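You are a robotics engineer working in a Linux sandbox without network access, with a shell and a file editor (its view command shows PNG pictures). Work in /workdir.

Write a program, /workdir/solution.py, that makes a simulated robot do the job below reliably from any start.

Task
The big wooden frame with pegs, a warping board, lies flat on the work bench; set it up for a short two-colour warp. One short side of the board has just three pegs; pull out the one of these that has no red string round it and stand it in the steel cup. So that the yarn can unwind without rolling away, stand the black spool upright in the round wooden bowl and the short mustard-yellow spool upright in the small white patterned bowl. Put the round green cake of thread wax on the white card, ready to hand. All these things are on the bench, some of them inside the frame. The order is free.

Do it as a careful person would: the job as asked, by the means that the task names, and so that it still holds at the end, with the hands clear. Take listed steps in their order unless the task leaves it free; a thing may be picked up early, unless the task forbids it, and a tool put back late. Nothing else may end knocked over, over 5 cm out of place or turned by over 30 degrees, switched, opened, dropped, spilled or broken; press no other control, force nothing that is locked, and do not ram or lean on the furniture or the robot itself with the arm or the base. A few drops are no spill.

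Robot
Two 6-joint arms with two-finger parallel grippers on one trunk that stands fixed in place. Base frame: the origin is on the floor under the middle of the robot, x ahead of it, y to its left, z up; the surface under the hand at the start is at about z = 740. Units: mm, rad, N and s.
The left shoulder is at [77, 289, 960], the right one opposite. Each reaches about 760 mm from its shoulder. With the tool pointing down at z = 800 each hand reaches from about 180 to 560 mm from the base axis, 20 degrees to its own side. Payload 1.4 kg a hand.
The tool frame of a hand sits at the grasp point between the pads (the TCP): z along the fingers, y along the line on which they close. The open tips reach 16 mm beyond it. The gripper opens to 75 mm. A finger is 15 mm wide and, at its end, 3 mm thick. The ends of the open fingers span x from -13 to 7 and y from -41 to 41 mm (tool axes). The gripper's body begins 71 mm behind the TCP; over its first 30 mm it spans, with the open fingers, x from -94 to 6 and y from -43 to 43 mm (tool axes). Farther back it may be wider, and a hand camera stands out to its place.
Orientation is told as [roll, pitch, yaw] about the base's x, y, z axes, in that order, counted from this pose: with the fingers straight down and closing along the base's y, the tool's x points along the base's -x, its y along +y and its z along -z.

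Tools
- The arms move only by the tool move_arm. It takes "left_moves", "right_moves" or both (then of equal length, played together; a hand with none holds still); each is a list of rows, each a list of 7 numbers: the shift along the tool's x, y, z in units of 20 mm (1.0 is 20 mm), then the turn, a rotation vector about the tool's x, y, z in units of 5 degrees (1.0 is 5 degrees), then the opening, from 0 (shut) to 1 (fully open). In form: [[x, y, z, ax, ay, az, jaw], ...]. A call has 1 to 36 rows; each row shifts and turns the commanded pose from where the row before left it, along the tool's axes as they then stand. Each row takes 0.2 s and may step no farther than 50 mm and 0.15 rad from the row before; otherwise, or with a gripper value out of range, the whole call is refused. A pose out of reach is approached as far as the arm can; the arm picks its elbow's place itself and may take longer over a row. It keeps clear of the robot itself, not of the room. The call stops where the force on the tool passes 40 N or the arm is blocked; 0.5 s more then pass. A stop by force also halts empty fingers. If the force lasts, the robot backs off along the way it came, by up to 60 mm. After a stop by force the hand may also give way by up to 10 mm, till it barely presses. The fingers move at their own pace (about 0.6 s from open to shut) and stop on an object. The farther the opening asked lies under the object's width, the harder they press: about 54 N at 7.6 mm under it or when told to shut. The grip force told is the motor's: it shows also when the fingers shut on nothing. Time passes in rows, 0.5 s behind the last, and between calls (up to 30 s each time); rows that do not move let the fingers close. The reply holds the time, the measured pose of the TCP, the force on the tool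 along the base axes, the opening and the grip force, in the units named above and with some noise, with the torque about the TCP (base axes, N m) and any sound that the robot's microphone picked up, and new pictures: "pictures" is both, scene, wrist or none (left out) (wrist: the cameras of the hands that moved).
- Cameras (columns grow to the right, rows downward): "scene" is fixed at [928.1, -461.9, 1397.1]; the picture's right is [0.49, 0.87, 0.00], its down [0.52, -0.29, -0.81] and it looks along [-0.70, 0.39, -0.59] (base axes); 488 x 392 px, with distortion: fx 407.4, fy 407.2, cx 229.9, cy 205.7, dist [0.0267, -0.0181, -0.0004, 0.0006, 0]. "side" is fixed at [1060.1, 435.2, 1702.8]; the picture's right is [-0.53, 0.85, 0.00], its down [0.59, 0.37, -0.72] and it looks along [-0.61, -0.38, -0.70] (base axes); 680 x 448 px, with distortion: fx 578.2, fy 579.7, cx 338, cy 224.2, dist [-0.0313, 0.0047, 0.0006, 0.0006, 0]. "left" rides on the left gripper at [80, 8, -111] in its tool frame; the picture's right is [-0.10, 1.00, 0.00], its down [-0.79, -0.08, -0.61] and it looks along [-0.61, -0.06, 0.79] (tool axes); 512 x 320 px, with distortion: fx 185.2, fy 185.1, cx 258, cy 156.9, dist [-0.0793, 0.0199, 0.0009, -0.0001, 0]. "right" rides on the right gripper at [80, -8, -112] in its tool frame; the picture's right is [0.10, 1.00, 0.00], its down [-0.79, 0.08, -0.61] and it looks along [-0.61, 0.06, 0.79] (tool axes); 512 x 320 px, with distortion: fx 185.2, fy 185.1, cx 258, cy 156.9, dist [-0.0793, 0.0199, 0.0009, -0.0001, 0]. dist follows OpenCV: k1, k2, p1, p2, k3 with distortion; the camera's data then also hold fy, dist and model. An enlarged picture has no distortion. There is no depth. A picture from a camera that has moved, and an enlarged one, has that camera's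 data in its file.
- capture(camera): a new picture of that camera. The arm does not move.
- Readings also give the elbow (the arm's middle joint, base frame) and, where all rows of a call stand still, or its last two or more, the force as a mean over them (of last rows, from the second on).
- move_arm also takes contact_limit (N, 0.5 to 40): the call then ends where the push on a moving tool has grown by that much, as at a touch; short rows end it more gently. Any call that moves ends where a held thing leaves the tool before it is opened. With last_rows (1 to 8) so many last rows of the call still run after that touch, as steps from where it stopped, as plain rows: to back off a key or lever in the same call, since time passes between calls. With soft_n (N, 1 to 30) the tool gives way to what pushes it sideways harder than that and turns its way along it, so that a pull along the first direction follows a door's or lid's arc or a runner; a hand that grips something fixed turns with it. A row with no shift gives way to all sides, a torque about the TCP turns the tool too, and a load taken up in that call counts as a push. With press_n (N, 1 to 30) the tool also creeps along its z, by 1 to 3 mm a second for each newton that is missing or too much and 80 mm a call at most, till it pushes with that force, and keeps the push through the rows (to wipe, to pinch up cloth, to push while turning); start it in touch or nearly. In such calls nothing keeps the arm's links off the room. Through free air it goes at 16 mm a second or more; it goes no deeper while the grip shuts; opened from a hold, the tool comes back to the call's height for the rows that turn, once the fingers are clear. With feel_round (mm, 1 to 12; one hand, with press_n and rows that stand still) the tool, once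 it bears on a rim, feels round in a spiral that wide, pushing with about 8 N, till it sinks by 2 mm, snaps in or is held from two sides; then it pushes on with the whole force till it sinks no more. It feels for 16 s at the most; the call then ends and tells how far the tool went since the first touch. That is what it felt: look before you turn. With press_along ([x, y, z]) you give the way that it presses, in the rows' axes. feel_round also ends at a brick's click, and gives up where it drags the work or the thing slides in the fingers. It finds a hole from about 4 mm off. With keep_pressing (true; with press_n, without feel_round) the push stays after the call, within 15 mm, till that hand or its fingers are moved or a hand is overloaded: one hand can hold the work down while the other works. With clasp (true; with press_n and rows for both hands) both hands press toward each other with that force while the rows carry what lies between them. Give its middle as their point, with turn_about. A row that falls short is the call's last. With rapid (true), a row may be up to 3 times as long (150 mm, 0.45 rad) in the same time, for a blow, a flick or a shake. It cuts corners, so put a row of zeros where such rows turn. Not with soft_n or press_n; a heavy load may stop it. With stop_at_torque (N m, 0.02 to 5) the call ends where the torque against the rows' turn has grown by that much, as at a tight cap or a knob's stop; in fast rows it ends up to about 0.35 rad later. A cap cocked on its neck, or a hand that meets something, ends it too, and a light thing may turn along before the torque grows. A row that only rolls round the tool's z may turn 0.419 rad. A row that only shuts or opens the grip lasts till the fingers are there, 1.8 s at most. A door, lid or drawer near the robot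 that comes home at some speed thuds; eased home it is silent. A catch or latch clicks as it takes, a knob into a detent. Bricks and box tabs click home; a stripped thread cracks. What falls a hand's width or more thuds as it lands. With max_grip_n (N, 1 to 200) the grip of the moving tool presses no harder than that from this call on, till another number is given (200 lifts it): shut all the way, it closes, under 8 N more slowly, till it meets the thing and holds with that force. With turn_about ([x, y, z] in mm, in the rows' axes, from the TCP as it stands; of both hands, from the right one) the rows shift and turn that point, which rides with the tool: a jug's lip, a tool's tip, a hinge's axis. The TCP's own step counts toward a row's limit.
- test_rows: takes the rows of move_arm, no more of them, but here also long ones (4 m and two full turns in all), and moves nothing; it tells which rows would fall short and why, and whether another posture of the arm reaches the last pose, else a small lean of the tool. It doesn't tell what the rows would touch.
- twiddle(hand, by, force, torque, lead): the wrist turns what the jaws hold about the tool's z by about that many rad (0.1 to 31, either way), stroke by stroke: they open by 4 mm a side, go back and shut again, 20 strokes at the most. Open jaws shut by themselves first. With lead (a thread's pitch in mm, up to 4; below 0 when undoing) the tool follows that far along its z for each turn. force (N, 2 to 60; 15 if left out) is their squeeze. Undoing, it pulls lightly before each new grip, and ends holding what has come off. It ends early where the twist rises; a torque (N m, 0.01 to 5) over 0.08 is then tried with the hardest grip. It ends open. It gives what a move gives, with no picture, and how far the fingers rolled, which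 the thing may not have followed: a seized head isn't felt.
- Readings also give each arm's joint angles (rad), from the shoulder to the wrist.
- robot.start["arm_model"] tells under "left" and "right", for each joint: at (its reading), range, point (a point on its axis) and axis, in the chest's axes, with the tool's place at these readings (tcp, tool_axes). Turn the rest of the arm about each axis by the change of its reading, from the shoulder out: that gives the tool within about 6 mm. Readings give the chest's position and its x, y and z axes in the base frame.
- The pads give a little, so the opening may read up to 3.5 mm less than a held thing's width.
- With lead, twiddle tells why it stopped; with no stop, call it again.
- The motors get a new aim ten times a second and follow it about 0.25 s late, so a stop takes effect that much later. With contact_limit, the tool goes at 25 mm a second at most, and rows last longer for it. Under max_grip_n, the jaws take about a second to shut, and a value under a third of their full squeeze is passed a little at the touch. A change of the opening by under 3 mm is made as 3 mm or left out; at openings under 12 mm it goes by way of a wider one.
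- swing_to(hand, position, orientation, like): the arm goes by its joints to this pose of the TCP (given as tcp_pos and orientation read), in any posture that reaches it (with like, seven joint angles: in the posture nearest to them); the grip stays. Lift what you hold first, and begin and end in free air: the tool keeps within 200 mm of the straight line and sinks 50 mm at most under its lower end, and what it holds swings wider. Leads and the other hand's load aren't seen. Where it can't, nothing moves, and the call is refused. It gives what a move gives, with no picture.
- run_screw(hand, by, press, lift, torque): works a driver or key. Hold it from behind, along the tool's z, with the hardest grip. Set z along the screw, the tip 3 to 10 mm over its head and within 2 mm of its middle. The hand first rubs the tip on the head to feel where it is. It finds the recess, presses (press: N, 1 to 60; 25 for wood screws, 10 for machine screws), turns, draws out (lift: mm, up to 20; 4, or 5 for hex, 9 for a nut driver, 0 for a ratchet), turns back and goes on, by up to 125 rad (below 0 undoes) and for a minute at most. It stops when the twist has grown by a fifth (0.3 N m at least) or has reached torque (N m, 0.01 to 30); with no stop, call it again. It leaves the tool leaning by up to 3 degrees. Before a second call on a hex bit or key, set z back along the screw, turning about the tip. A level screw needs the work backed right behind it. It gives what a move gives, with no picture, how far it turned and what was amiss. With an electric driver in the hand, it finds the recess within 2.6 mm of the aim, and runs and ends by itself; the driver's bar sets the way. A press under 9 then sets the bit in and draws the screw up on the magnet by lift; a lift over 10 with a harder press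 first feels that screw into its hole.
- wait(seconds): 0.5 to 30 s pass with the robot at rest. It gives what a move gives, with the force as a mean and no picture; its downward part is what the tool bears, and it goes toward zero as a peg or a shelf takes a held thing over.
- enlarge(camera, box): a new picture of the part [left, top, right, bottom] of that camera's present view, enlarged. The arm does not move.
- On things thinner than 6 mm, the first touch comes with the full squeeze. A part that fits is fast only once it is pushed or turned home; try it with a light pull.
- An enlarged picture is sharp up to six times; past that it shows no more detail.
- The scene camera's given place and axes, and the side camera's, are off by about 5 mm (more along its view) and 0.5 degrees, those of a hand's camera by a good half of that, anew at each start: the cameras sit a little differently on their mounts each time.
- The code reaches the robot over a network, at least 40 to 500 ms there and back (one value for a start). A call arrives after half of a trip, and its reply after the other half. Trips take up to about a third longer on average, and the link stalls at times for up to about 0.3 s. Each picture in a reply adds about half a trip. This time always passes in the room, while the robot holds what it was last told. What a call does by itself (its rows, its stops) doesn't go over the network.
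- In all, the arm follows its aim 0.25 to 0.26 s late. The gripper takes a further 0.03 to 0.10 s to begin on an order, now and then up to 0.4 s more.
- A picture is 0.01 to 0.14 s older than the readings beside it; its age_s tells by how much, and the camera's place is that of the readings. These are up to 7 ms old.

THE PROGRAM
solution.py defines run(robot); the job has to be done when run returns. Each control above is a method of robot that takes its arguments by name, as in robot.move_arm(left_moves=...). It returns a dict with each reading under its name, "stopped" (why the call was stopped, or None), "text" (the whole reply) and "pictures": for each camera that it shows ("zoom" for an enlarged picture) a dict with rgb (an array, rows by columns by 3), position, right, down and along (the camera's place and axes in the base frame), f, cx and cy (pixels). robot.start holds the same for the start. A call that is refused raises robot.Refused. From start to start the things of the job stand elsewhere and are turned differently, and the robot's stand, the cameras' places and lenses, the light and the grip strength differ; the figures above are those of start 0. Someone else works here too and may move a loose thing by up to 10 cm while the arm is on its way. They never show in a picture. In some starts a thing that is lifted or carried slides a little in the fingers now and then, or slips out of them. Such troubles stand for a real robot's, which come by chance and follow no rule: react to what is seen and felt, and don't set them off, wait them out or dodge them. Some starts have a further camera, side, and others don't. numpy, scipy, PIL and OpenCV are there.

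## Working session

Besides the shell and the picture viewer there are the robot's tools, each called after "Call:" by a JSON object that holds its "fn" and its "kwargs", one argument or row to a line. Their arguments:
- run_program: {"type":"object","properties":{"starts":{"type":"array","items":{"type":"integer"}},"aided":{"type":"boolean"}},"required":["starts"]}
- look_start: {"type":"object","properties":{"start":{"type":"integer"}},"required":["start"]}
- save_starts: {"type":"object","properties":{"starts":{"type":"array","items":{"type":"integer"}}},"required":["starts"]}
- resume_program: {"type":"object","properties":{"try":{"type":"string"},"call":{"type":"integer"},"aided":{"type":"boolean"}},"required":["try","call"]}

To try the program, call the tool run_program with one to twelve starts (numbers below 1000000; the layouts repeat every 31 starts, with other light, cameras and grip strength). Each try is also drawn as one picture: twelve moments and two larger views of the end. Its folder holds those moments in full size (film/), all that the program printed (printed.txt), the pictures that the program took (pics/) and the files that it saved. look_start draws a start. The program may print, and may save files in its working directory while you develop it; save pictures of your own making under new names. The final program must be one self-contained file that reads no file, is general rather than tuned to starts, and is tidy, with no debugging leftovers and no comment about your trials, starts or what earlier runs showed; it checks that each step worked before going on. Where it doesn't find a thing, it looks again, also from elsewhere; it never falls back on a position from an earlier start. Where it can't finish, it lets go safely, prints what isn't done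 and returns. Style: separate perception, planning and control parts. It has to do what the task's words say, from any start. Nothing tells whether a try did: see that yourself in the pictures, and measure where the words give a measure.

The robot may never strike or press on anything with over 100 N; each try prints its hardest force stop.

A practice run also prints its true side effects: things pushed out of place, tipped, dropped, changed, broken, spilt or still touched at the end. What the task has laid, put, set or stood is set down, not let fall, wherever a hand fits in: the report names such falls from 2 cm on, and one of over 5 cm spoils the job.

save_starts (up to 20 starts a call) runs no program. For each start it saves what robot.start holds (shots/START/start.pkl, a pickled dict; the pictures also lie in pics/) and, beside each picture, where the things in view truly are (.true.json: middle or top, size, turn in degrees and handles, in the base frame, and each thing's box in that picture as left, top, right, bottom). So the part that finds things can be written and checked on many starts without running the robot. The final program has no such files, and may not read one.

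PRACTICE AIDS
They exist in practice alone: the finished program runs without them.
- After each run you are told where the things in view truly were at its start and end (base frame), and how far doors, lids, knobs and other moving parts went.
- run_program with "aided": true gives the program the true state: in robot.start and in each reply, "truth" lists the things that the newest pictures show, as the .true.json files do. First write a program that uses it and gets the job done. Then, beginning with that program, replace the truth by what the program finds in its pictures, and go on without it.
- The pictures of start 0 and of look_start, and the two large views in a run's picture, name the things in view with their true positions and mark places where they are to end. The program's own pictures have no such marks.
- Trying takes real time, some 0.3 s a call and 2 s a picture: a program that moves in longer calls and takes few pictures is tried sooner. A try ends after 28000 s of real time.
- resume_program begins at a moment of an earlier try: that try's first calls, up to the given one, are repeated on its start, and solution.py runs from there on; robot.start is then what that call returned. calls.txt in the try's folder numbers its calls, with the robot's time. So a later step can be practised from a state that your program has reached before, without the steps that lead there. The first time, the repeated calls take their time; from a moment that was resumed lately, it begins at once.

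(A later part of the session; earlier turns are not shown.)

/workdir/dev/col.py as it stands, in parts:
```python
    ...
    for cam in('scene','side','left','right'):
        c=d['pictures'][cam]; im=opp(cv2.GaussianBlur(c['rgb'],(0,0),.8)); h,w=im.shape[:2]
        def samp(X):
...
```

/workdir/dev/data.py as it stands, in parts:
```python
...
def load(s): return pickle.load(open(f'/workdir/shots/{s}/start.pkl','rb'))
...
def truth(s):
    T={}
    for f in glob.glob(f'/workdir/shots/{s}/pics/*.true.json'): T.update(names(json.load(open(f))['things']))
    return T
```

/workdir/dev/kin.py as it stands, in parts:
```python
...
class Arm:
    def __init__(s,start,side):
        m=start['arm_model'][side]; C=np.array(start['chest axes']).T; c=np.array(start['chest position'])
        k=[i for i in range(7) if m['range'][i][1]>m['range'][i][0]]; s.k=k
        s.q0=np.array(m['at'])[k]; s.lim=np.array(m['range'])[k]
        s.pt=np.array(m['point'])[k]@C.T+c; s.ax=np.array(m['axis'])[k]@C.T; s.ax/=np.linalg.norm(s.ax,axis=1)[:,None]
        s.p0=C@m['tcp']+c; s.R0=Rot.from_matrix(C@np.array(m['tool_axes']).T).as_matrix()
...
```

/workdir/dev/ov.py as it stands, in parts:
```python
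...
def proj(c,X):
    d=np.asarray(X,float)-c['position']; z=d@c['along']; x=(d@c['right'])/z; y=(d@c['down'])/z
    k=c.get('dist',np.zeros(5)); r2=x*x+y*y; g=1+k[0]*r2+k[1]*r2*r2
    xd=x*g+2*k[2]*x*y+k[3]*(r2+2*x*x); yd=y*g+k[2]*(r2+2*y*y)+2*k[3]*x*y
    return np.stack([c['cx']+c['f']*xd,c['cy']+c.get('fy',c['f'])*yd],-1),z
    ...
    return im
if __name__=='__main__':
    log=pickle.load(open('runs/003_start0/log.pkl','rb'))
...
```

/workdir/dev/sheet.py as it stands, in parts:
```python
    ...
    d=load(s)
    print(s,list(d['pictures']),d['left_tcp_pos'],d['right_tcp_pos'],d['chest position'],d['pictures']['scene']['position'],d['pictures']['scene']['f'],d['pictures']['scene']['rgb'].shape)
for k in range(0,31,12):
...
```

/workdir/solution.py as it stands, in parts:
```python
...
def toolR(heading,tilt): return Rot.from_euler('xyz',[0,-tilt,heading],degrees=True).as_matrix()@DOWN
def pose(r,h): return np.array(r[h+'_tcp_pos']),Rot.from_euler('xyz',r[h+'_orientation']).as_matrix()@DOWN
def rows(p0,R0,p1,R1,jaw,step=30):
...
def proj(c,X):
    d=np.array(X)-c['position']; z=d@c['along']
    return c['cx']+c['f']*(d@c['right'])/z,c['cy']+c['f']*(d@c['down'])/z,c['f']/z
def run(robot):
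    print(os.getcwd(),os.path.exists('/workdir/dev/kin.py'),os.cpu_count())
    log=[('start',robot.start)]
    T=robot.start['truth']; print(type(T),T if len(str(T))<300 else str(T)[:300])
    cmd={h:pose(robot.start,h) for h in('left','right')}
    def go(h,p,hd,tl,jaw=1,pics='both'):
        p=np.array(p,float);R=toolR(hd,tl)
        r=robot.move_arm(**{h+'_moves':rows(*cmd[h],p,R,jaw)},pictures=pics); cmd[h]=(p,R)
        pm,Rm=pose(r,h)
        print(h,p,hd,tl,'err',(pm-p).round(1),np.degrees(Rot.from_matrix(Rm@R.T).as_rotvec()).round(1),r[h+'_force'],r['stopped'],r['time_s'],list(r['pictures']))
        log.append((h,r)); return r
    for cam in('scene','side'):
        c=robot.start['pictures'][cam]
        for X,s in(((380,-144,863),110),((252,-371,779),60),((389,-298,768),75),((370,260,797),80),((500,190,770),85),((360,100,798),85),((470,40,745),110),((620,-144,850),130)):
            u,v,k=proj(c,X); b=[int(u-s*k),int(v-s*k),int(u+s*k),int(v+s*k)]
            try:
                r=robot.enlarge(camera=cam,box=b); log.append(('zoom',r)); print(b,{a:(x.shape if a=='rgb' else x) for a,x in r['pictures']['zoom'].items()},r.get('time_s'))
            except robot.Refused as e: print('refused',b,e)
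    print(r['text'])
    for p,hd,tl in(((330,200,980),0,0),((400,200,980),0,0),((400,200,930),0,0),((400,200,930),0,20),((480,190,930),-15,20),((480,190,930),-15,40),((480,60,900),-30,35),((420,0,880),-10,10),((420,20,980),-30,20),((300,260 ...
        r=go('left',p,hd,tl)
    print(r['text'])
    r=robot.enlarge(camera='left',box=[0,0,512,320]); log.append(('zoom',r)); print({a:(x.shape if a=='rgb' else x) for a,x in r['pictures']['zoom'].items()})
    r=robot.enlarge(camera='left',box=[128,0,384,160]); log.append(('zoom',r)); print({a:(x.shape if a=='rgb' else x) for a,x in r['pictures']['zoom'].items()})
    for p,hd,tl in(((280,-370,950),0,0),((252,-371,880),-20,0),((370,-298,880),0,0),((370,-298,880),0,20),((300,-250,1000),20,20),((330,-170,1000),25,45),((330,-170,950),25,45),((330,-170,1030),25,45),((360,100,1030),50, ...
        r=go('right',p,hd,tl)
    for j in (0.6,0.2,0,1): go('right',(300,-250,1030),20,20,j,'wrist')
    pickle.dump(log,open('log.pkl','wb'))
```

```bash
cd /workdir/dev; cat > core.py <<'E'
import numpy as np, cv2
from scipy.spatial.transform import Rotation as Rot
def unit(v): return v/np.maximum(np.linalg.norm(v,axis=-1,keepdims=True),1e-9)
def spin(v): return Rot.from_rotvec(v).as_matrix()
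DOWN=np.diag([-1.,1,-1])
def pose(r,h): return np.array(r[h+'_tcp_pos']),Rot.from_euler('xyz',r[h+'_orientation']).as_matrix()@DOWN
COL={'rail':((.27,-.25,-.4),(.07,.17,.5)),'mustard':((.11,-.70,-.75),(.07,.18,.45)),'black':((-.15,.32,-2.2),(.12,.15,.45)),
 'green':((-.44,-.17,-.2),(.09,.12,.5)),'white':((-.17,.29,.2),(.06,.08,.45)),'wood':((.13,.03,-1.0),(.08,.13,.35)),'hole':((.05,.15,-1.9),(.25,.3,.5)),'steel':((-.04,-.04,-.6),(.05,.08,.3))}
def opp(rgb):
    l=np.log(rgb+6); return np.stack([l[...,0]-l[...,1],l[...,2]-l[...,1],l[...,1]],-1)
class View:
    def __init__(s,p):
        s.R=Rot.from_matrix(np.array([p['right'],p['down'],p['along']])).as_matrix(); s.p=np.array(p['position'],float)
        s.R0=s.R.copy(); s.p0=s.p.copy(); s.pivot=s.p.copy()
        s.f=np.array([p['f'],p.get('fy',p['f'])]); s.c=np.array([p['cx'],p['cy']]); s.k=np.array(p.get('dist',np.zeros(5)))
        s.raw=p['rgb']; s.rgb=cv2.GaussianBlur(p['rgb'].astype(np.float32),(0,0),.7); s.h,s.w=s.rgb.shape[:2]
        s.col=opp(s.rgb); s.m={}; s.mask=np.zeros((s.h,s.w),np.float32); s.bench=np.array([.27,-.42,4.7])
    def balance(s):
        g=np.stack(np.meshgrid(np.arange(250,750,8.),np.arange(-500,500,8.),[740.]),-1).reshape(-1,3)
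        u,ok=s.project(g); b=s.sample(s.col,u[ok]); m=np.array([.27,-.42,4.7])
        if len(b)>50:
          for sg in(.1,.07,.05,.04,.04,.04):
            wt=np.exp(-.5*(((b-m)/[sg,sg*1.5,.5])**2).sum(1))+1e-12; m=wt@b/wt.sum()
        s.bench=m; s.m={}
    def like(s,n):
        if n not in s.m:
            mu,sg=COL[n]; d=(((s.col-s.bench-mu)/sg)**2).sum(-1); s.m[n]=(1/(1+(d/6)**2)).astype(np.float32)
        return s.m[n]
    def lens(s,d):
        z=np.maximum(d[...,2],1e-3); x=d[...,0]/z; y=d[...,1]/z; r2=x*x+y*y; k=s.k; ok=(d[...,2]>15)&(r2<3.5); r2=np.minimum(r2,4); g=1+r2*(k[0]+k[1]*r2)
        u=np.stack([x*g+2*k[2]*x*y+k[3]*(r2+2*x*x),y*g+k[2]*(r2+2*y*y)+2*k[3]*x*y],-1)*s.f+s.c
        return u,ok&(u[...,0]>2)&(u[...,1]>2)&(u[...,0]<s.w-3)&(u[...,1]<s.h-3)
    def project(s,X): return s.lens((X-s.p)@s.R.T)
    def sample(s,im,u):
        sh=u.shape[:-1]; n=int(np.prod(sh))
        if n==0: return np.zeros(sh+im.shape[2:])
        w=min(n,4096); rows=-(-n//w); m=np.zeros((rows*w,2),np.float32); m[:n]=np.clip(u.reshape(-1,2),-9,9999)
        o=cv2.remap(im,m.reshape(rows,w,2),None,cv2.INTER_LINEAR,borderMode=cv2.BORDER_REPLICATE)
        return o.reshape((rows*w,)+im.shape[2:])[:n].reshape(sh+im.shape[2:])
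    def move(s,w,t):
        Q=spin(w); s.p=s.pivot+Q@(s.p-s.pivot)+t; s.pivot=s.pivot+t; s.R=s.R@Q.T
    def edges(s,X,T,O,cls,reach):
        """X points, T tangents, O outward. returns idx, offset, weight, grad"""
        u,ok=s.project(X); J=np.stack([s.project(X+e*.1)[0]-u for e in np.eye(3)],-1)/.1
        t=unit((J@T[...,None])[...,0]); n=np.c_[t[:,1],-t[:,0]]; n*=np.sign(np.sum(n*(J@O[...,None])[...,0],1))[:,None]
        ok&=s.sample(s.mask,u)<.01
        i=np.flatnonzero(ok); u,t,n,J=u[i],t[i],n[i],J[i]
        if not len(i): return i,np.zeros(0),np.zeros(0),np.zeros((0,3)),u,n
        L=int(np.ceil(reach))+3; o=np.arange(-L,L+.1,.5)
        U=u[:,None,None]+o[None,:,None,None]*n[:,None,None]+np.array([-1,0,1])[None,None,:,None]*t[:,None,None]
        P=s.sample(s.rgb,U).mean(2); M=s.sample(s.like(cls),U).mean(2)
        G=(P[:,5:-3]-P[:,3:-5])/((P[:,8:]+P[:,:-8])/2+10)
        S=np.sqrt(9*(G[...,0]-G[...,1])**2+4*(G[...,2]-G[...,1])**2+G[...,1]**2)
        F=np.clip(M[:,:-8]-M[:,8:],0,1)+.15*M[:,:-8]+.02; o=o[4:-4]
        peak=np.zeros_like(S,bool); peak[:,1:-1]=(S[:,1:-1]>=S[:,:-2])&(S[:,1:-1]>S[:,2:])
        Q=peak*np.minimum(S/.15,1)*F
        j=np.argmax(Q*np.exp(-.5*(o/reach*1.3)**2),1).clip(1,len(o)-2); r=np.arange(len(i))
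        a,b,c=S[r,j-1],S[r,j],S[r,j+1]; off=o[j]+.5*np.clip(.5*(a-c)/np.minimum(a-2*b+c,-1e-9),-1,1)
        return i,off,Q[r,j],np.einsum('ni,nij->nj',n,J),u,n
def gripmask(v):
    m=np.zeros((v.h,v.w),np.uint8)
    cv2.fillPoly(m,[np.array([(100,215),(195,122),(230,122),(230,205),(290,205),(290,122),(320,122),(415,205),(375,320),(145,320)])],1); v.mask=m.astype(np.float32)
E
cat > board.py <<'E'
from core import *; from data import *; import sys,os
np.set_printoptions(precision=2,suppress=True,linewidth=200)
# board frame: origin under idle peg on rail top; params
B0=dict(pose=[0,0,806,-.027,-.013,0],
 r0=[-155,-2,0,425,-2,0,40,38], r1=[-103,-45,-1,-103,920,-1,42,40], r2=[381,-45,-1,381,920,-1,42,40], r3=[-155,872,0,425,872,0,40,38],
 h=[-69,0,0, 69,0,0, 138,0,0, 345,0,0, -102,55,-1, -102,229,-1, -102,403,-1], hr=[7.5])
keys=list(B0); 
def pack(B): return np.concatenate([np.array(B[k],float) for k in keys])
def unpack(x):
    B={};i=0
    for k in keys: B[k]=x[i:i+len(B0[k])]; i+=len(B0[k])
    return B
def model(x):
    B=unpack(x); R=spin(np.array(B['pose'][3:])); t=np.array(B['pose'][:3]); out=[]
    for k in('r0','r1','r2','r3'):
        a,b,w,h=B[k][:3],B[k][3:6],B[k][6],B[k][7]; T=unit(b-a); S=unit(np.cross(T,[0,0,1.])); U=np.array([0,0,1.])
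        f=np.linspace(.14,.86,42) if k in('r0','r3') else np.linspace(.085,.915,70)
        for sd in(-1,1):
            for up in(1,-1):
                X=a+f[:,None]*(b-a)+sd*w/2*S-(up<0)*h*U
                out.append(np.hstack([X@R.T+t,np.tile(np.r_[R@T,R@(sd*S),R@(up*U),0],(len(f),1))]))
    an=np.arange(10)*np.pi/5; O=np.c_[np.cos(an),np.sin(an),0*an]; T=np.c_[-np.sin(an),np.cos(an),0*an]
    for c in B['h'].reshape(-1,3): out.append(np.hstack([(c+B['hr'][0]*O)@R.T+t,T@R.T,O@R.T,0*O,np.ones((10,1))]))
    return np.vstack(out)
def measure(v,M,reach):
    X=M[:,:3]+v.o; d=v.p-X; rail=(M[:,12]==0)&((np.sum(d*M[:,6:9],1)>0)!=(np.sum(d*M[:,9:12],1)>0)); hole=(M[:,12]==1)&(unit(d)[:,2]>.35)
    res=[]
    for sel,cls,rc in((rail,'rail',reach),(hole,'hole',reach)):
        k=np.flatnonzero(sel); i,off,q,g,u,n=v.edges(X[k],M[k,3:6],M[k,6:9]+M[k,9:12],cls,rc); res.append((k[i],off,q,g,u,n))
    return [np.concatenate(a) for a in zip(*res)]
def coarse(v,x,span=9,step=1.5):
    B=unpack(x); R=spin(np.array(B['pose'][3:])); t=np.array(B['pose'][:3])+v.o; P=[];W=[]
    for k in('r0','r1','r2','r3'):
        a,b=B[k][:3],B[k][3:6]; S=unit(np.cross(b-a,[0,0,1.]))
        for f in np.linspace(.1,.9,30):
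            c=(a+f*(b-a)-[0,0,19])@R.T+t; n=unit(np.cross(R@(b-a),c-v.p)); hw=21*abs(n@S)+19*abs(n[2])
            if v.sample(v.mask,v.project(c[None])[0])[0]>0 or not v.project(c[None])[1][0]: continue
            for o,w in((-1.5,-1),(-.6,1),(.6,1),(1.5,-1)): P.append(c+n*hw*o);W.append(w)
    P=np.array(P);W=np.array(W); g=np.radians(np.arange(-span,span+.1,step)); ws=np.stack(np.meshgrid(g,g,g),-1).reshape(-1,3)
    Q=spin(ws); d=(np.einsum('nj,kji->kni',P-v.pivot,Q)+v.pivot-v.p)@v.R.T
    u,ok=v.lens(d); m=v.sample(cv2.GaussianBlur(v.like('rail'),(0,0),1.5),u); m=np.where(ok&(v.sample(v.mask,u)<.5),m-.4,0)
    sc=m@W/len(W); v.move(ws[sc.argmax()],np.zeros(3)); return sc.max()
def camjac(v,X,g): return np.c_[-np.cross(X-v.pivot,g),-g]
def dev(v): return np.r_[Rot.from_matrix(v.R.T@v.R0).as_rotvec(),v.pivot-v.piv0]
def refine(v,M,sig,reaches):
    for rc in reaches:
        k,off,q,g,u,n=measure(v,M,rc); J=camjac(v,M[k,:3]+v.o,g); d=np.zeros(6); sc=max(.5,rc/3)
        for it in range(4):
            w=q/(1+((off-J@d)/sc)**2)/sc**2*.5; d=np.linalg.solve(J.T@(J*w[:,None])+np.diag(1/sig**2),J.T@(w*off)-dev(v)/sig**2)
        v.move(d[:3],d[3:])
    return (q*(np.abs(off-J@d)<1)).sum(),len(q)
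def show(v,M,s=2):
    im=cv2.resize(v.raw,None,fx=s,fy=s,interpolation=cv2.INTER_CUBIC); k,off,q,g,u,n=measure(v,M,2)
    for a,o,w in zip(u,off,q): cv2.circle(im,tuple(((a+.5)*s*4).astype(int)),5,(0,255,0) if abs(o)<1 and w>.3 else (0,0,255),-1,cv2.LINE_AA,2)
    return im
def mk(pic,r,cam,o):
    v=View(pic); v.o=np.r_[o,0.]; v.cam=cam; v.rd={k:a for k,a in r.items() if k not in('pictures','text','truth','arm_model')}
    if cam in('left','right'): v.pivot=pose(r,cam)[0]; gripmask(v); v.sig=np.r_[[.08]*3,[10.]*3]
    else: v.sig=np.r_[[.008]*3,[6.]*3]
    v.piv0=v.pivot.copy(); v.balance(); return v
if __name__=='__main__':
    x=pack(B0); M=model(x); V=[]
    for s in range(0,31):
        d=load(s); o=truth(s)['peg']['centre'][:2]
        for cam in('scene','side','left','right'):
            if (s+(cam in('scene','left')))%2: continue
            V.append(mk(d['pictures'][cam],d,cam,o))
    log=pickle.load(open('../runs/003_start0/log.pkl','rb'))
    for k,r in log[:-4]:
        if k in('left','right'): V.append(mk(r['pictures'][k],r,k,[380,-144]))
    for v in V:
        if v.cam in('left','right'): coarse(v,x)
        v.q=refine(v,M,v.sig,(8,6,5,4,3) if v.cam in('left','right') else (5,4,3))
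    x0=x.copy(); ps=pack({k:np.full(len(B0[k]),6.) for k in keys}|dict(pose=[.01,.01,5,.02,.02,.001]))
    for rc in(5,4,4,3,3,2.5,2,2,2,2,2,2):
        M=model(x); D=np.stack([(model(x+e*1e-4)[:,:3]-M[:,:3])/1e-4 for e in np.eye(len(x))],-1)
        H=np.diag(1/ps**2); b=-(x-x0)/ps**2; back=[]
        for v in V:
            k,off,q,g,u,n=measure(v,M,rc); Jc=camjac(v,M[k,:3]+v.o,g); Jm=np.einsum('ni,nij->nj',g,D[k]); sc=max(.5,rc/3); w=q/(1+(off/sc)**2)/sc**2*.5
            A=np.linalg.inv(Jc.T@(Jc*w[:,None])+np.diag(1/v.sig**2)); C=Jc.T@(Jm*w[:,None]); bc=Jc.T@(w*off)-dev(v)/v.sig**2
            H+=Jm.T@(Jm*w[:,None])-C.T@A@C; b+=Jm.T@(w*off)-C.T@A@bc; back.append((A,C,bc))
        dx=np.linalg.solve(H,b); x=x+dx
        for v,(A,C,bc) in zip(V,back): d=A@(bc-C@dx); v.move(d[:3],d[3:])
        print(rc,np.abs(dx).max())
    M=model(x)
    for k,a in unpack(x).items(): print(k,a if k!='pose' else a*[1,1,1,57.3,57.3,57.3])
    np.save('board.npy',x)
    for v in V:
        q=refine(v,M,v.sig,(2,)); print(v.cam,np.round(q),dev(v)*[57.3,57.3,57.3,1,1,1])
    W=[v for v in V if v.cam in('left','right')]
    a=[show(v,M) for v in (W[0],W[1],W[-24],W[-19],W[-17],W[-11],W[-9],W[-6])]
    cv2.imwrite('../viz/a.png',np.vstack([np.hstack(a[i:i+2]) for i in range(0,8,2)])[...,::-1])
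E
time python3 board.py
```

```text
5 9.693665501397795
4 3.989547456411958
4 1.3741158202470718
3 2.1381301206714394
3 0.8223151445035791
2.5 1.2519426126122863
2 1.8014287295006342
2 0.7999830352897491
2 0.34932391161912035
2 0.1688004589808324
2 0.1936446642326915
2 0.05443066939323343
pose [  0.     0.   806.86  -1.36   0.51  -0.  ]
r0 [-154.91   -3.65   -4.45  424.87   -3.38    6.9    40.64   38.94]
r1 [-101.27  -45.     -1.52 -100.23  920.     -1.97   40.26   40.86]
r2 [382.44 -45.     8.49 382.81 920.     8.41  38.96  41.51]
r3 [-154.65  886.79  -17.06  425.12  886.61   -5.51   59.85   24.27]
h [ -68.08   -3.21   -2.31   69.88   -3.24    0.34  138.8    -3.31    1.63  345.96   -3.36    5.73 -101.58   52.68   -1.18 -101.44  226.26   -1.43 -101.26  399.85   -1.58]
hr [7.16]
side [208. 328.] [ 0.11  0.13 -0.04 -0.21 -1.55 -4.87]
right [ 73. 156.] [-0.87 -3.08  3.88 -3.75 -4.1  -0.98]
scene [274. 518.] [-0.03 -0.01 -0.28  0.72 -0.4  -0.44]
left [150. 229.] [ 1.06 -2.27 -1.45 -0.99 -0.8   3.66]
side [207. 297.] [ 0.06 -0.22  0.34  0.77  0.09 -0.58]
right [ 76. 175.] [-0.16  0.22  1.56  6.32  7.15 -6.56]
scene [232. 350.] [ 0.09  0.25 -0.13  1.78  2.84  2.05]
left [157. 223.] [ 0.4  -5.31 -4.25  2.2  -6.84 -0.55]
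side [127. 262.] [-0.19  0.01 -0.01 -1.29 -1.51 -4.33]
right [ 75. 153.] [-1.14 -0.19  2.04  4.97 -0.49 -5.28]
scene [191. 386.] [ 0.15  0.17  0.    0.16 -1.66 -0.52]
left [130. 250.] [  0.53  -1.53   2.01   7.08 -10.56   8.47]
side [311. 498.] [-0.24 -0.18 -0.15  0.07  5.75  0.77]
right [ 59. 146.] [ -0.24  -3.36  -2.87  -3.77   9.98 -12.84]
scene [256. 507.] [-0.01 -0.17 -0.16  2.51  1.29  3.19]
left [134. 251.] [ 2.42 -1.37  1.35  3.23  2.1   1.08]
side [196. 292.] [-0.14 -0.21  0.09 -1.31 -4.06 -3.98]
right [117. 270.] [ 2.52 -6.09 -1.4  -4.5   8.29  4.6 ]
scene [134. 238.] [ 0.34 -0.33 -0.26 -2.41 -2.04 -5.33]
left [154. 239.] [ 3.42 -0.25 -0.27  7.44  7.6  -5.14]
side [110. 248.] [ 0.02  0.23 -0.06  0.38  1.58  0.18]
right [ 73. 146.] [-0.64  0.54  0.83 -0.52 -2.75 -4.52]
scene [255. 400.] [-0.54  0.02 -0.04 -0.48 -1.65  6.58]
left [135. 218.] [ 0.85 -1.11  0.75 -2.62 -0.13  1.95]
side [220. 321.] [-0.02  0.15  0.44 -2.63 -1.68 -1.69]
right [ 57. 168.] [ 0.16  0.61  4.76 -1.18  1.39 -1.84]
scene [158. 248.] [ 0.22 -0.13 -0.3  -1.1  -0.59 -5.19]
left [116. 224.] [-1.41 -3.64 -0.6  -1.81 -6.52  1.91]
side [178. 295.] [-0.24 -0.05 -0.04 -1.62 -3.38  0.57]
right [141. 273.] [ 0.94  0.07  2.55  4.16 -4.69 16.02]
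scene [103. 238.] [-0.26 -0.12 -0.14  1.53 -0.85 -1.23]
left [135. 201.] [ 2.46  2.22 -2.67  8.14 12.2  -0.09]
side [213. 332.] [-0.19 -0.    0.14  0.07  3.81  2.54]
right [ 91. 233.] [ 1.14 -0.03  0.03 -1.17  1.11 -0.11]
scene [264. 378.] [ 0.45 -0.3  -0.32  3.21 -2.44  2.16]
left [154. 279.] [2.5  1.43 2.06 0.33 1.27 2.26]
side [204. 292.] [-0.13 -0.07  0.17  1.22 -3.52 -2.71]
right [ 86. 161.] [0.98 0.21 1.04 0.4  1.09 0.02]
scene [248. 367.] [-0.1   0.15  0.15 -4.74  5.13 -5.84]
left [147. 255.] [ 1.64  1.04 -0.93  2.47  2.94 -0.99]
side [365. 518.] [ 0.   -0.19  0.43  4.53  2.88  2.8 ]
right [ 90. 182.] [-1.8  -2.83  5.94 -2.8  -9.37  1.14]
scene [138. 269.] [ 0.2   0.19  0.01 -0.67 -5.7   5.45]
left [154. 243.] [-0.09 -1.11  1.66 -4.57 -5.12  2.43]
side [ 98. 244.] [ 0.13 -0.03 -0.11 -1.4   1.1  -0.92]
right [ 77. 178.] [ 1.61 -0.91  2.88  4.82  5.36 -2.83]
scene [211. 495.] [ 0.09  0.09  0.38 -1.47  3.16  6.71]
left [164. 248.] [ 1.5  -1.53 -0.23 -0.88 -0.39 -1.02]
side [309. 518.] [ 0.36  0.04 -0.18  2.77 -4.03  1.57]
right [ 98. 177.] [-0.4  -0.42 -1.2   0.68 -3.42 -1.61]
scene [220. 385.] [  0.31  -0.03  -0.46  -3.09   1.32 -11.47]
left [137. 226.] [ 0.14  0.84  3.19  2.75 -1.32  3.25]
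side [174. 291.] [-0.37  0.26  0.02  1.21 -1.11 -1.04]
right [ 38. 178.] [ 2.5  -0.27  2.09  4.42  8.46 -1.26]
scene [191. 344.] [ 0.1  -0.16 -0.   -0.13 -5.59  8.07]
left [140. 235.] [ 2.32  0.44 -1.06 11.76  2.88 -6.46]
side [281. 518.] [-0.06  0.23 -0.36 -1.62 -0.86 -2.65]
right [ 63. 152.] [-0.52 -0.93  0.89  1.31 -2.03 -1.9 ]
scene [219. 362.] [ 0.48 -0.24 -0.67 -4.75  0.03 -9.52]
left [160. 253.] [-0.43  1.15  1.75 -1.23  0.49  2.82]
side [166. 294.] [ 0.31  0.29  0.19 -5.04  0.11 -4.89]
right [ 54. 173.] [ 0.67  0.75  5.31 -0.22  0.69  1.71]
left [205. 289.] [-1.47  3.91  2.5  -0.01 -1.51  5.38]
left [146. 212.] [-1.7   3.99  2.14  3.05 -2.36  6.04]
left [110. 166.] [-1.58  4.3   2.25  3.35 -1.87  7.04]
left [ 99. 149.] [-1.7   4.91  1.39 -1.31  1.12  1.83]
left [103. 146.] [-1.71  4.12  1.44 -3.45 -0.62  0.62]
left [ 99. 163.] [-1.73  4.84 -0.13 -2.29  1.94 -5.98]
left [ 76. 125.] [-0.6   4.66  0.79 -1.23  9.28 -5.48]
left [60. 91.] [0.55 4.6  2.5  1.38 9.94 1.91]
left [102. 158.] [ 0.5   5.    1.29 -0.78  8.07 -1.37]
left [141. 252.] [-2.4   3.89  1.29 -2.63 -4.36  0.48]
left [196. 310.] [-2.58  3.68  2.15  1.75 -4.45  7.24]
left [195. 317.] [ -3.34   2.8    2.31   1.95 -10.49   4.89]
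right [ 74. 158.] [ 0.27 -3.16  3.99 -1.1  -1.63 -1.97]
right [ 55. 107.] [-0.2  -3.34  4.06 -3.65 -2.37  1.87]
right [ 53. 124.] [ 1.08 -3.33  3.73 -1.57 -0.   -1.19]
right [ 57. 124.] [-0.78 -3.08  3.72 -3.27 -2.27  5.51]
right [184. 378.] [-0.11 -3.82  3.51 -1.74 -0.7   3.59]
right [220. 421.] [-0.97 -3.92  2.98 -5.07  0.53  6.67]
right [202. 392.] [-1.12 -3.88  3.07 -5.8   1.31  7.42]
right [222. 428.] [-0.77 -4.27  2.99 -4.44  1.11  7.55]
right [177. 270.] [ 0.22 -4.32  2.9  -4.99  1.9   3.08]
right [177. 304.] [-0.13 -4.08  2.79 -5.81  1.21  4.72]
right [185. 273.] [ 0.15 -4.29  2.88 -5.58  3.05  3.47]
right [187. 381.] [-0.29 -3.5   3.85 -0.64 -0.04  3.03]
real	0m10.655s
user	0m15.112s
sys	0m1.119s
```

View /workdir/viz/a.png

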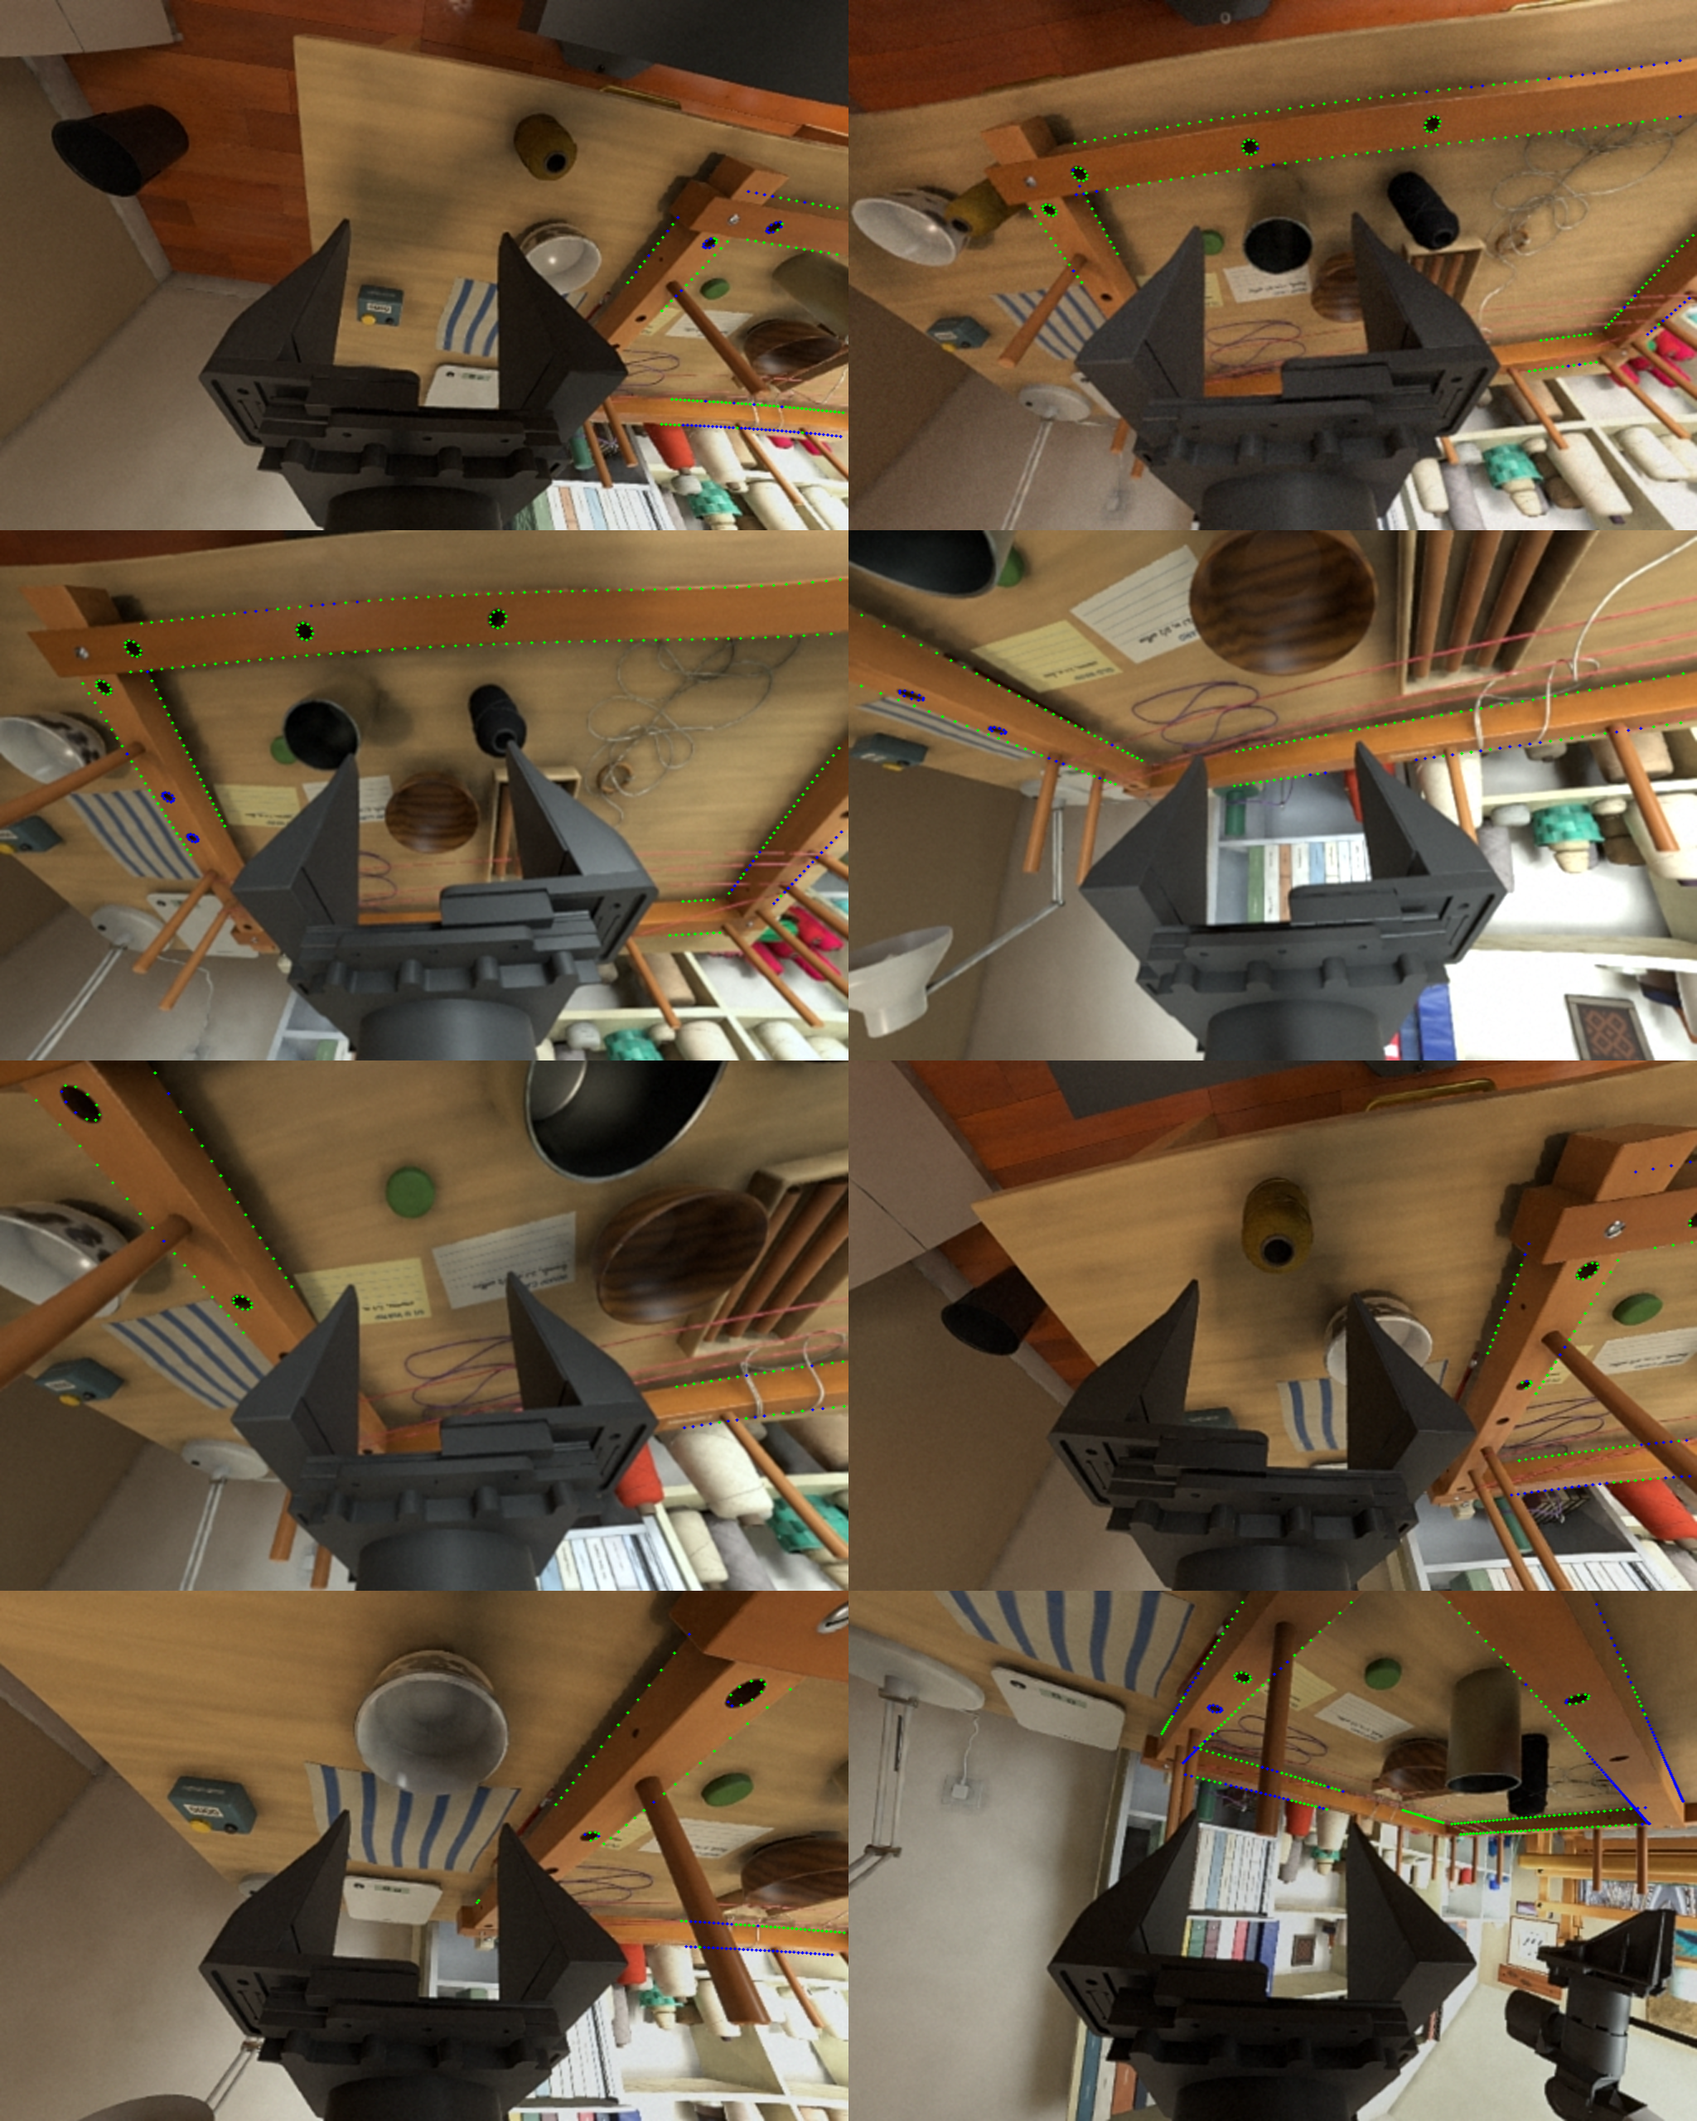

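```bash
cd /workdir; python3 - <<'E'
s=open('solution.py').read()
s=s[:s.index("    for cam in('scene','side'):")]+'''
    T={('black' if t['size'][2]>95 else 'must') if t['name']=='yarn spool' else t['name']:np.array(t['centre']) for t in T if 'centre' in t and 'size' in t}
    def zoom(cam,X,s,c=None):
        c=c or robot.start['pictures'][cam]; h,w=c['rgb'].shape[:2]
        u,v,k=proj(c,X); b=[int(max(0,u-s*k)),int(max(0,v-s*k)),int(min(w,u+s*k)),int(min(h,v+s*k))]
        try: r=robot.enlarge(camera=cam,box=b); r['cam']=cam; log.append(('zoom',r))
        except robot.Refused as e: print('refused',b,e)
    for cam in('scene','side'):
        for n,s in(('must',60),('patterned bowl',75),('black',80),('wooden bowl',85),('steel cup',85),('wax cake',50)): zoom(cam,T[n],s)
    go('left',(300,300,980),0,0)
    m=T['must']
    go('right',(m[0]+20,-450,950),0,0)
    for j in(1,.6,.2):
        r=go('right',(m[0],-470,830),-20,0,j,'wrist'); r=robot.enlarge(camera='right',box=[110,100,400,280]); r['cam']='right'; log.append(('zoom',r))
    r=go('right',(m[0],-470,930),-20,0,1)
    for hd,tl in((0,0),(70,0),(-60,30)):
        r=go('right',(330,-330,980),hd,tl,1)
        p,R=pose(r,'right')
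        for cam in('scene','side'): zoom(cam,p+R@[-10,0,-100],170)
    r=go('right',(330,-330,980),0,0,1)
    r=go('right',(m[0]-20,m[1],900),0,30,1)
    r=go('right',(m[0]-40,m[1],830),0,45,1)
    r=go('right',(m[0]-50,m[1],800),0,55,1)
    r=go('right',(m[0]-20,m[1],920),0,30,1)
    b=T['black']
    r=go('left',(b[0]-20,b[1],950),0,30)
    r=go('left',(b[0]-40,b[1],880),0,40)
    r=go('left',(b[0]-20,b[1],950),0,30)
    pickle.dump(log,open('log.pkl','wb'))
'''
open('solution.py','w').write(s)
E
```

```text
(no output)
```

Call:
{"fn": "run_program", "kwargs": {
  "starts": [24],
  "aided": true
}}

```text
start 24: the program ran to its end; ended at 40 s after 38 calls; force stops 0; side effects: none; picture: runs/004_start24/film.png
truly, at the start (base frame, mm): idle peg middle [480.0, -144.0, 863.0], turned -90.0 degrees; steel cup top [460.0, 100.0, 744.0], turned -90.0 degrees; yarn spool middle [470.0, 260.0, 797.0], turned -90.0 degrees; wooden bowl top [600.0, 190.0, 747.0], turned -90.0 degrees; yarn spool middle [340.0, -341.0, 779.0], turned -101.0 degrees; patterned bowl top [500.0, -294.0, 744.0], turned 82.0 degrees; wax cake middle [520.0, 0.0, 748.0], turned -90.0 degrees; warp card middle [610.0, 70.0, 740.0], turned -86.0 degrees; steel cup middle [460.0, 100.0, 798.0], turned -90.0 degrees; wooden bowl middle [600.0, 190.0, 770.0], turned -90.0 degrees; patterned bowl middle [500.0, -294.0, 768.0], turned 82.0 degrees; warping board middle [615.0, 295.0, 776.0], turned -90.0 degrees
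truly, at the end (base frame, mm): idle peg middle [480.0, -144.0, 863.0], turned -90.0 degrees; steel cup top [460.0, 100.0, 744.0], turned -90.0 degrees; yarn spool middle [470.0, 260.0, 797.0], turned -90.0 degrees; wooden bowl top [600.0, 190.0, 747.0], turned -90.0 degrees; yarn spool middle [340.0, -341.0, 779.0], turned -101.0 degrees; patterned bowl top [500.0, -294.0, 744.0], turned 82.0 degrees; wax cake middle [520.0, 0.0, 748.0], turned -90.0 degrees; warp card middle [610.0, 70.0, 740.0], turned -86.0 degrees; steel cup middle [460.0, 100.0, 798.0], turned -90.0 degrees; patterned bowl middle [500.0, -294.0, 768.0], turned 82.0 degrees; warping board middle [615.0, 295.0, 776.0], turned -90.0 degrees; wooden bowl middle [600.0, 190.0, 770.0], turned -90.0 degrees; spare peg middle [665.0, 293.0, 753.0], turned -90.0 degrees; spare peg middle [665.0, 323.0, 753.0], turned -90.0 degrees; start ring middle [578.0, 437.0, 743.0], turned -90.0 degrees; peg tray middle [665.0, 325.0, 754.0], turned -90.0 degrees
truly, parts that move: shuttle drawer slides from 0 (shut) to 300 (open) mm: 0 at the start, 0 to 0 on the way, 0 at the end; zero key slides from 0 (shut) to 4 (open) mm: -0 at the start, -0 to -0 on the way, -0 at the end; count key slides from 0 (shut) to 4 (open) mm: -0 at the start, -0 to -0 on the way, -0 at the end; tool drawer slides from 0 (shut) to 300 (open) mm: 0 at the start, 0 to 0 on the way, 0 at the end
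/workdir/runs/004_start24 True 2
<class 'list'> [{'name': 'idle peg', 'centre': [480.0, -144.0, 863.0], 'size': [15.0, 15.0, 176.0], 'yaw': -90.0, 'tilt': 2, 'foot_top_z': [775.0, 951.0]}, {'name': 'steel cup', 'top': [460.0, 100.0, 744.0], 'size': [45.0, 45.0], 'yaw': -90.0}, {'name': 'yarn spool', 'centre': [470.0, 260.0, 797.0], 'size': [44.0,
left [300. 300. 980.] 0 0 err [ 2.1 -2.8 -1.5] [ 0.3  0.1 -0. ] [2.3, -0.2, -0.3] None 4.7 ['scene', 'left']
right [ 360. -450.  950.] 0 0 err [-4.2 -1.   1.9] [-0.1  0.3  0. ] [-7.2, 3.8, -2.3] None 6.5 ['scene', 'right']
right [ 340. -470.  830.] -20 0 err [ 2.9 -1.3  7.4] [-0.5 -0.4  0.7] [0.8, 0.0, 2.4] None 8.3 ['right']
right [ 340. -470.  830.] -20 0 err [ 2.6 -1.4  7.2] [-0.5 -0.4  0.6] [-0.4, 0.9, 1.0] None 9.8 ['right']
right [ 340. -470.  830.] -20 0 err [ 2.5 -1.4  7.2] [-0.4 -0.4  0.6] [-0.3, 0.1, 0.5] None 11.1 ['right']
right [ 340. -470.  930.] -20 0 err [-2.3  1.8 -6. ] [0.1 0.7 0.3] [0.3, 0.8, -2.1] None 12.9 ['scene', 'right']
right [ 330. -330.  980.] 0 0 err [-3.8  2.8 -2.4] [0.1 0.7 0.3] [-0.5, -1.3, -2.1] None 14.7 ['scene', 'right']
right [ 330. -330.  980.] 70 0 err [ 0.8 -1.1 -0.4] [ 0.2  0.1 -0.6] [-0.8, -0.2, -1.1] None 18.6 ['scene', 'right']
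right [ 330. -330.  980.] -60 30 err [ 2.4 -0.2 -0.3] [ 0.5 -0.2 -0. ] [-0.2, -1.3, -0.1] None 24.8 ['scene', 'right']
right [ 330. -330.  980.] 0 0 err [-1.4  0.2 -0.1] [-0.3 -0.2 -0.2] [-4.5, 1.0, -2.9] None 28.5 ['scene', 'right']
right [ 320. -341.  900.] 0 30 err [1.5 0.4 1.3] [-0.1  0.1 -0.3] [3.2, 0.5, 2.3] None 30.6 ['scene', 'right']
right [ 300. -341.  830.] 0 45 err [ 7.5 -0.5 13.2] [ 0.1  2.7 -0.1] [3.0, -1.5, -1.5] None 32.2 ['scene', 'right']
right [ 290. -341.  800.] 0 55 err [17.6 -0.6 43.5] [ 0.1 12.6 -0.1] [3.5, 0.1, 0.6] None 33.2 ['scene', 'right']
right [ 320. -341.  920.] 0 30 err [39.   2.2 30.5] [ 0.3 12.8  0.1] [-6.9, -0.5, -2.6] None 35.0 ['scene', 'right']
left [450. 260. 950.] 0 30 err [-1.8 -1.8  6.5] [-0.2 -0.3 -0.1] [-4.4, 0.8, -0.1] None 37.0 ['scene', 'left']
left [430. 260. 880.] 0 40 err [ 0.1  0.  -2.4] [-0.2  0.4 -0.1] [4.2, 0.6, -0.1] None 38.4 ['scene', 'left']
left [450. 260. 950.] 0 30 err [-3.3 -0.1  0.8] [ 0.2 -0.5 -0. ] [-5.9, 0.5, -2.2] None 39.8 ['scene', 'left']
```

```bash
cd /workdir; python3 - <<'E'
import pickle,cv2,numpy as np
log=pickle.load(open('runs/004_start24/log.pkl','rb'))
R=[r for k,r in log if k=='right']
for r in R[-3:-1]: print(r['text'].replace('\n',' | '),'\n')
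z=[r['pictures']['zoom']['rgb'] for k,r in log if k=='zoom']
f=lambda a,s=(600,450): cv2.resize(a,s,interpolation=cv2.INTER_CUBIC)
a=[f(x) for x in z[15:21]]+[f(x) for x in z[12:15]]+[f(r['pictures']['right']['rgb']) for r in R[-4:-1]]
cv2.imwrite('viz/a.png',np.vstack([np.hstack(a[i:i+3]) for i in range(0,12,3)])[...,::-1])
a=[f(x,(488,392)) for x in z[:12]]
cv2.imwrite('viz/b.png',np.vstack([np.hstack(a[i:i+4]) for i in range(0,12,4)])[...,::-1])
E
```

```text
time_s: 32.2 | left_tcp_pos: [301.5, 297.5, 978.4] | left_orientation: [0.005, 0.004, 0.0] | left_force: [2.7, -0.6, -0.4] | left_moment: [0.06, -0.02, 0.05] | left_width: 75.0 | left_finger_force: 0.0 | left_joint angles: [0.012, 0.054, 0.0, 1.778, 1.314, 1.576, 0.012] | left_elbow: [93.9, 300.1, 1224.0] | right_tcp_pos: [307.5, -341.5, 843.2] | right_orientation: [0.002, -0.738, -0.003] | right_force: [3.0, -1.5, -1.5] | right_moment: [-0.02, -0.01, 0.05] | right_width: 74.8 | right_finger_force: 0.0 | right_joint angles: [-0.243, -0.367, 0.0, 2.84, -0.056, 1.408, -0.18] | right_elbow: [-12.1, -281.9, 1207.1] | right hand out of reach, approached as far as the arm can: row 3 (row 3: the arm would meet the robot's body; short by 13.0 mm and 0.052 rad) | right joints allow a turn about the tool's z of: [2.269, -1.571] | chest position: [0.0, 0.1, 960.1] | chest axes: [[1.0, 0.0, 0.0], [0.0, 1.0, 0.0], [0.0, 0.0, 1.0]] 

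time_s: 33.2 | left_tcp_pos: [301.5, 297.5, 978.4] | left_orientation: [0.005, 0.004, 0.0] | left_force: [1.9, -1.2, 0.6] | left_moment: [0.07, -0.04, 0.07] | left_width: 75.0 | left_finger_force: 0.0 | left_joint angles: [0.012, 0.054, 0.0, 1.778, 1.314, 1.576, 0.012] | left_elbow: [93.9, 300.1, 1224.0] | right_tcp_pos: [307.6, -341.6, 843.5] | right_orientation: [0.002, -0.74, -0.004] | right_force: [3.5, 0.1, 0.6] | right_moment: [0.03, 0.01, -0.01] | right_width: 74.8 | right_finger_force: 0.0 | right_joint angles: [-0.243, -0.367, 0.0, 2.84, -0.056, 1.408, -0.18] | right_elbow: [-12.9, -282.0, 1206.0] | right hand out of reach, approached as far as the arm can: row 1 (row 1: the arm would meet the robot's body; short by 16.0 mm and 0.087 rad) | right joints allow a turn about the tool's z of: [2.269, -1.571] | chest position: [0.0, 0.1, 960.1] | chest axes: [[1.0, 0.0, 0.0], [0.0, 1.0, 0.0], [0.0, 0.0, 1.0]] 
```

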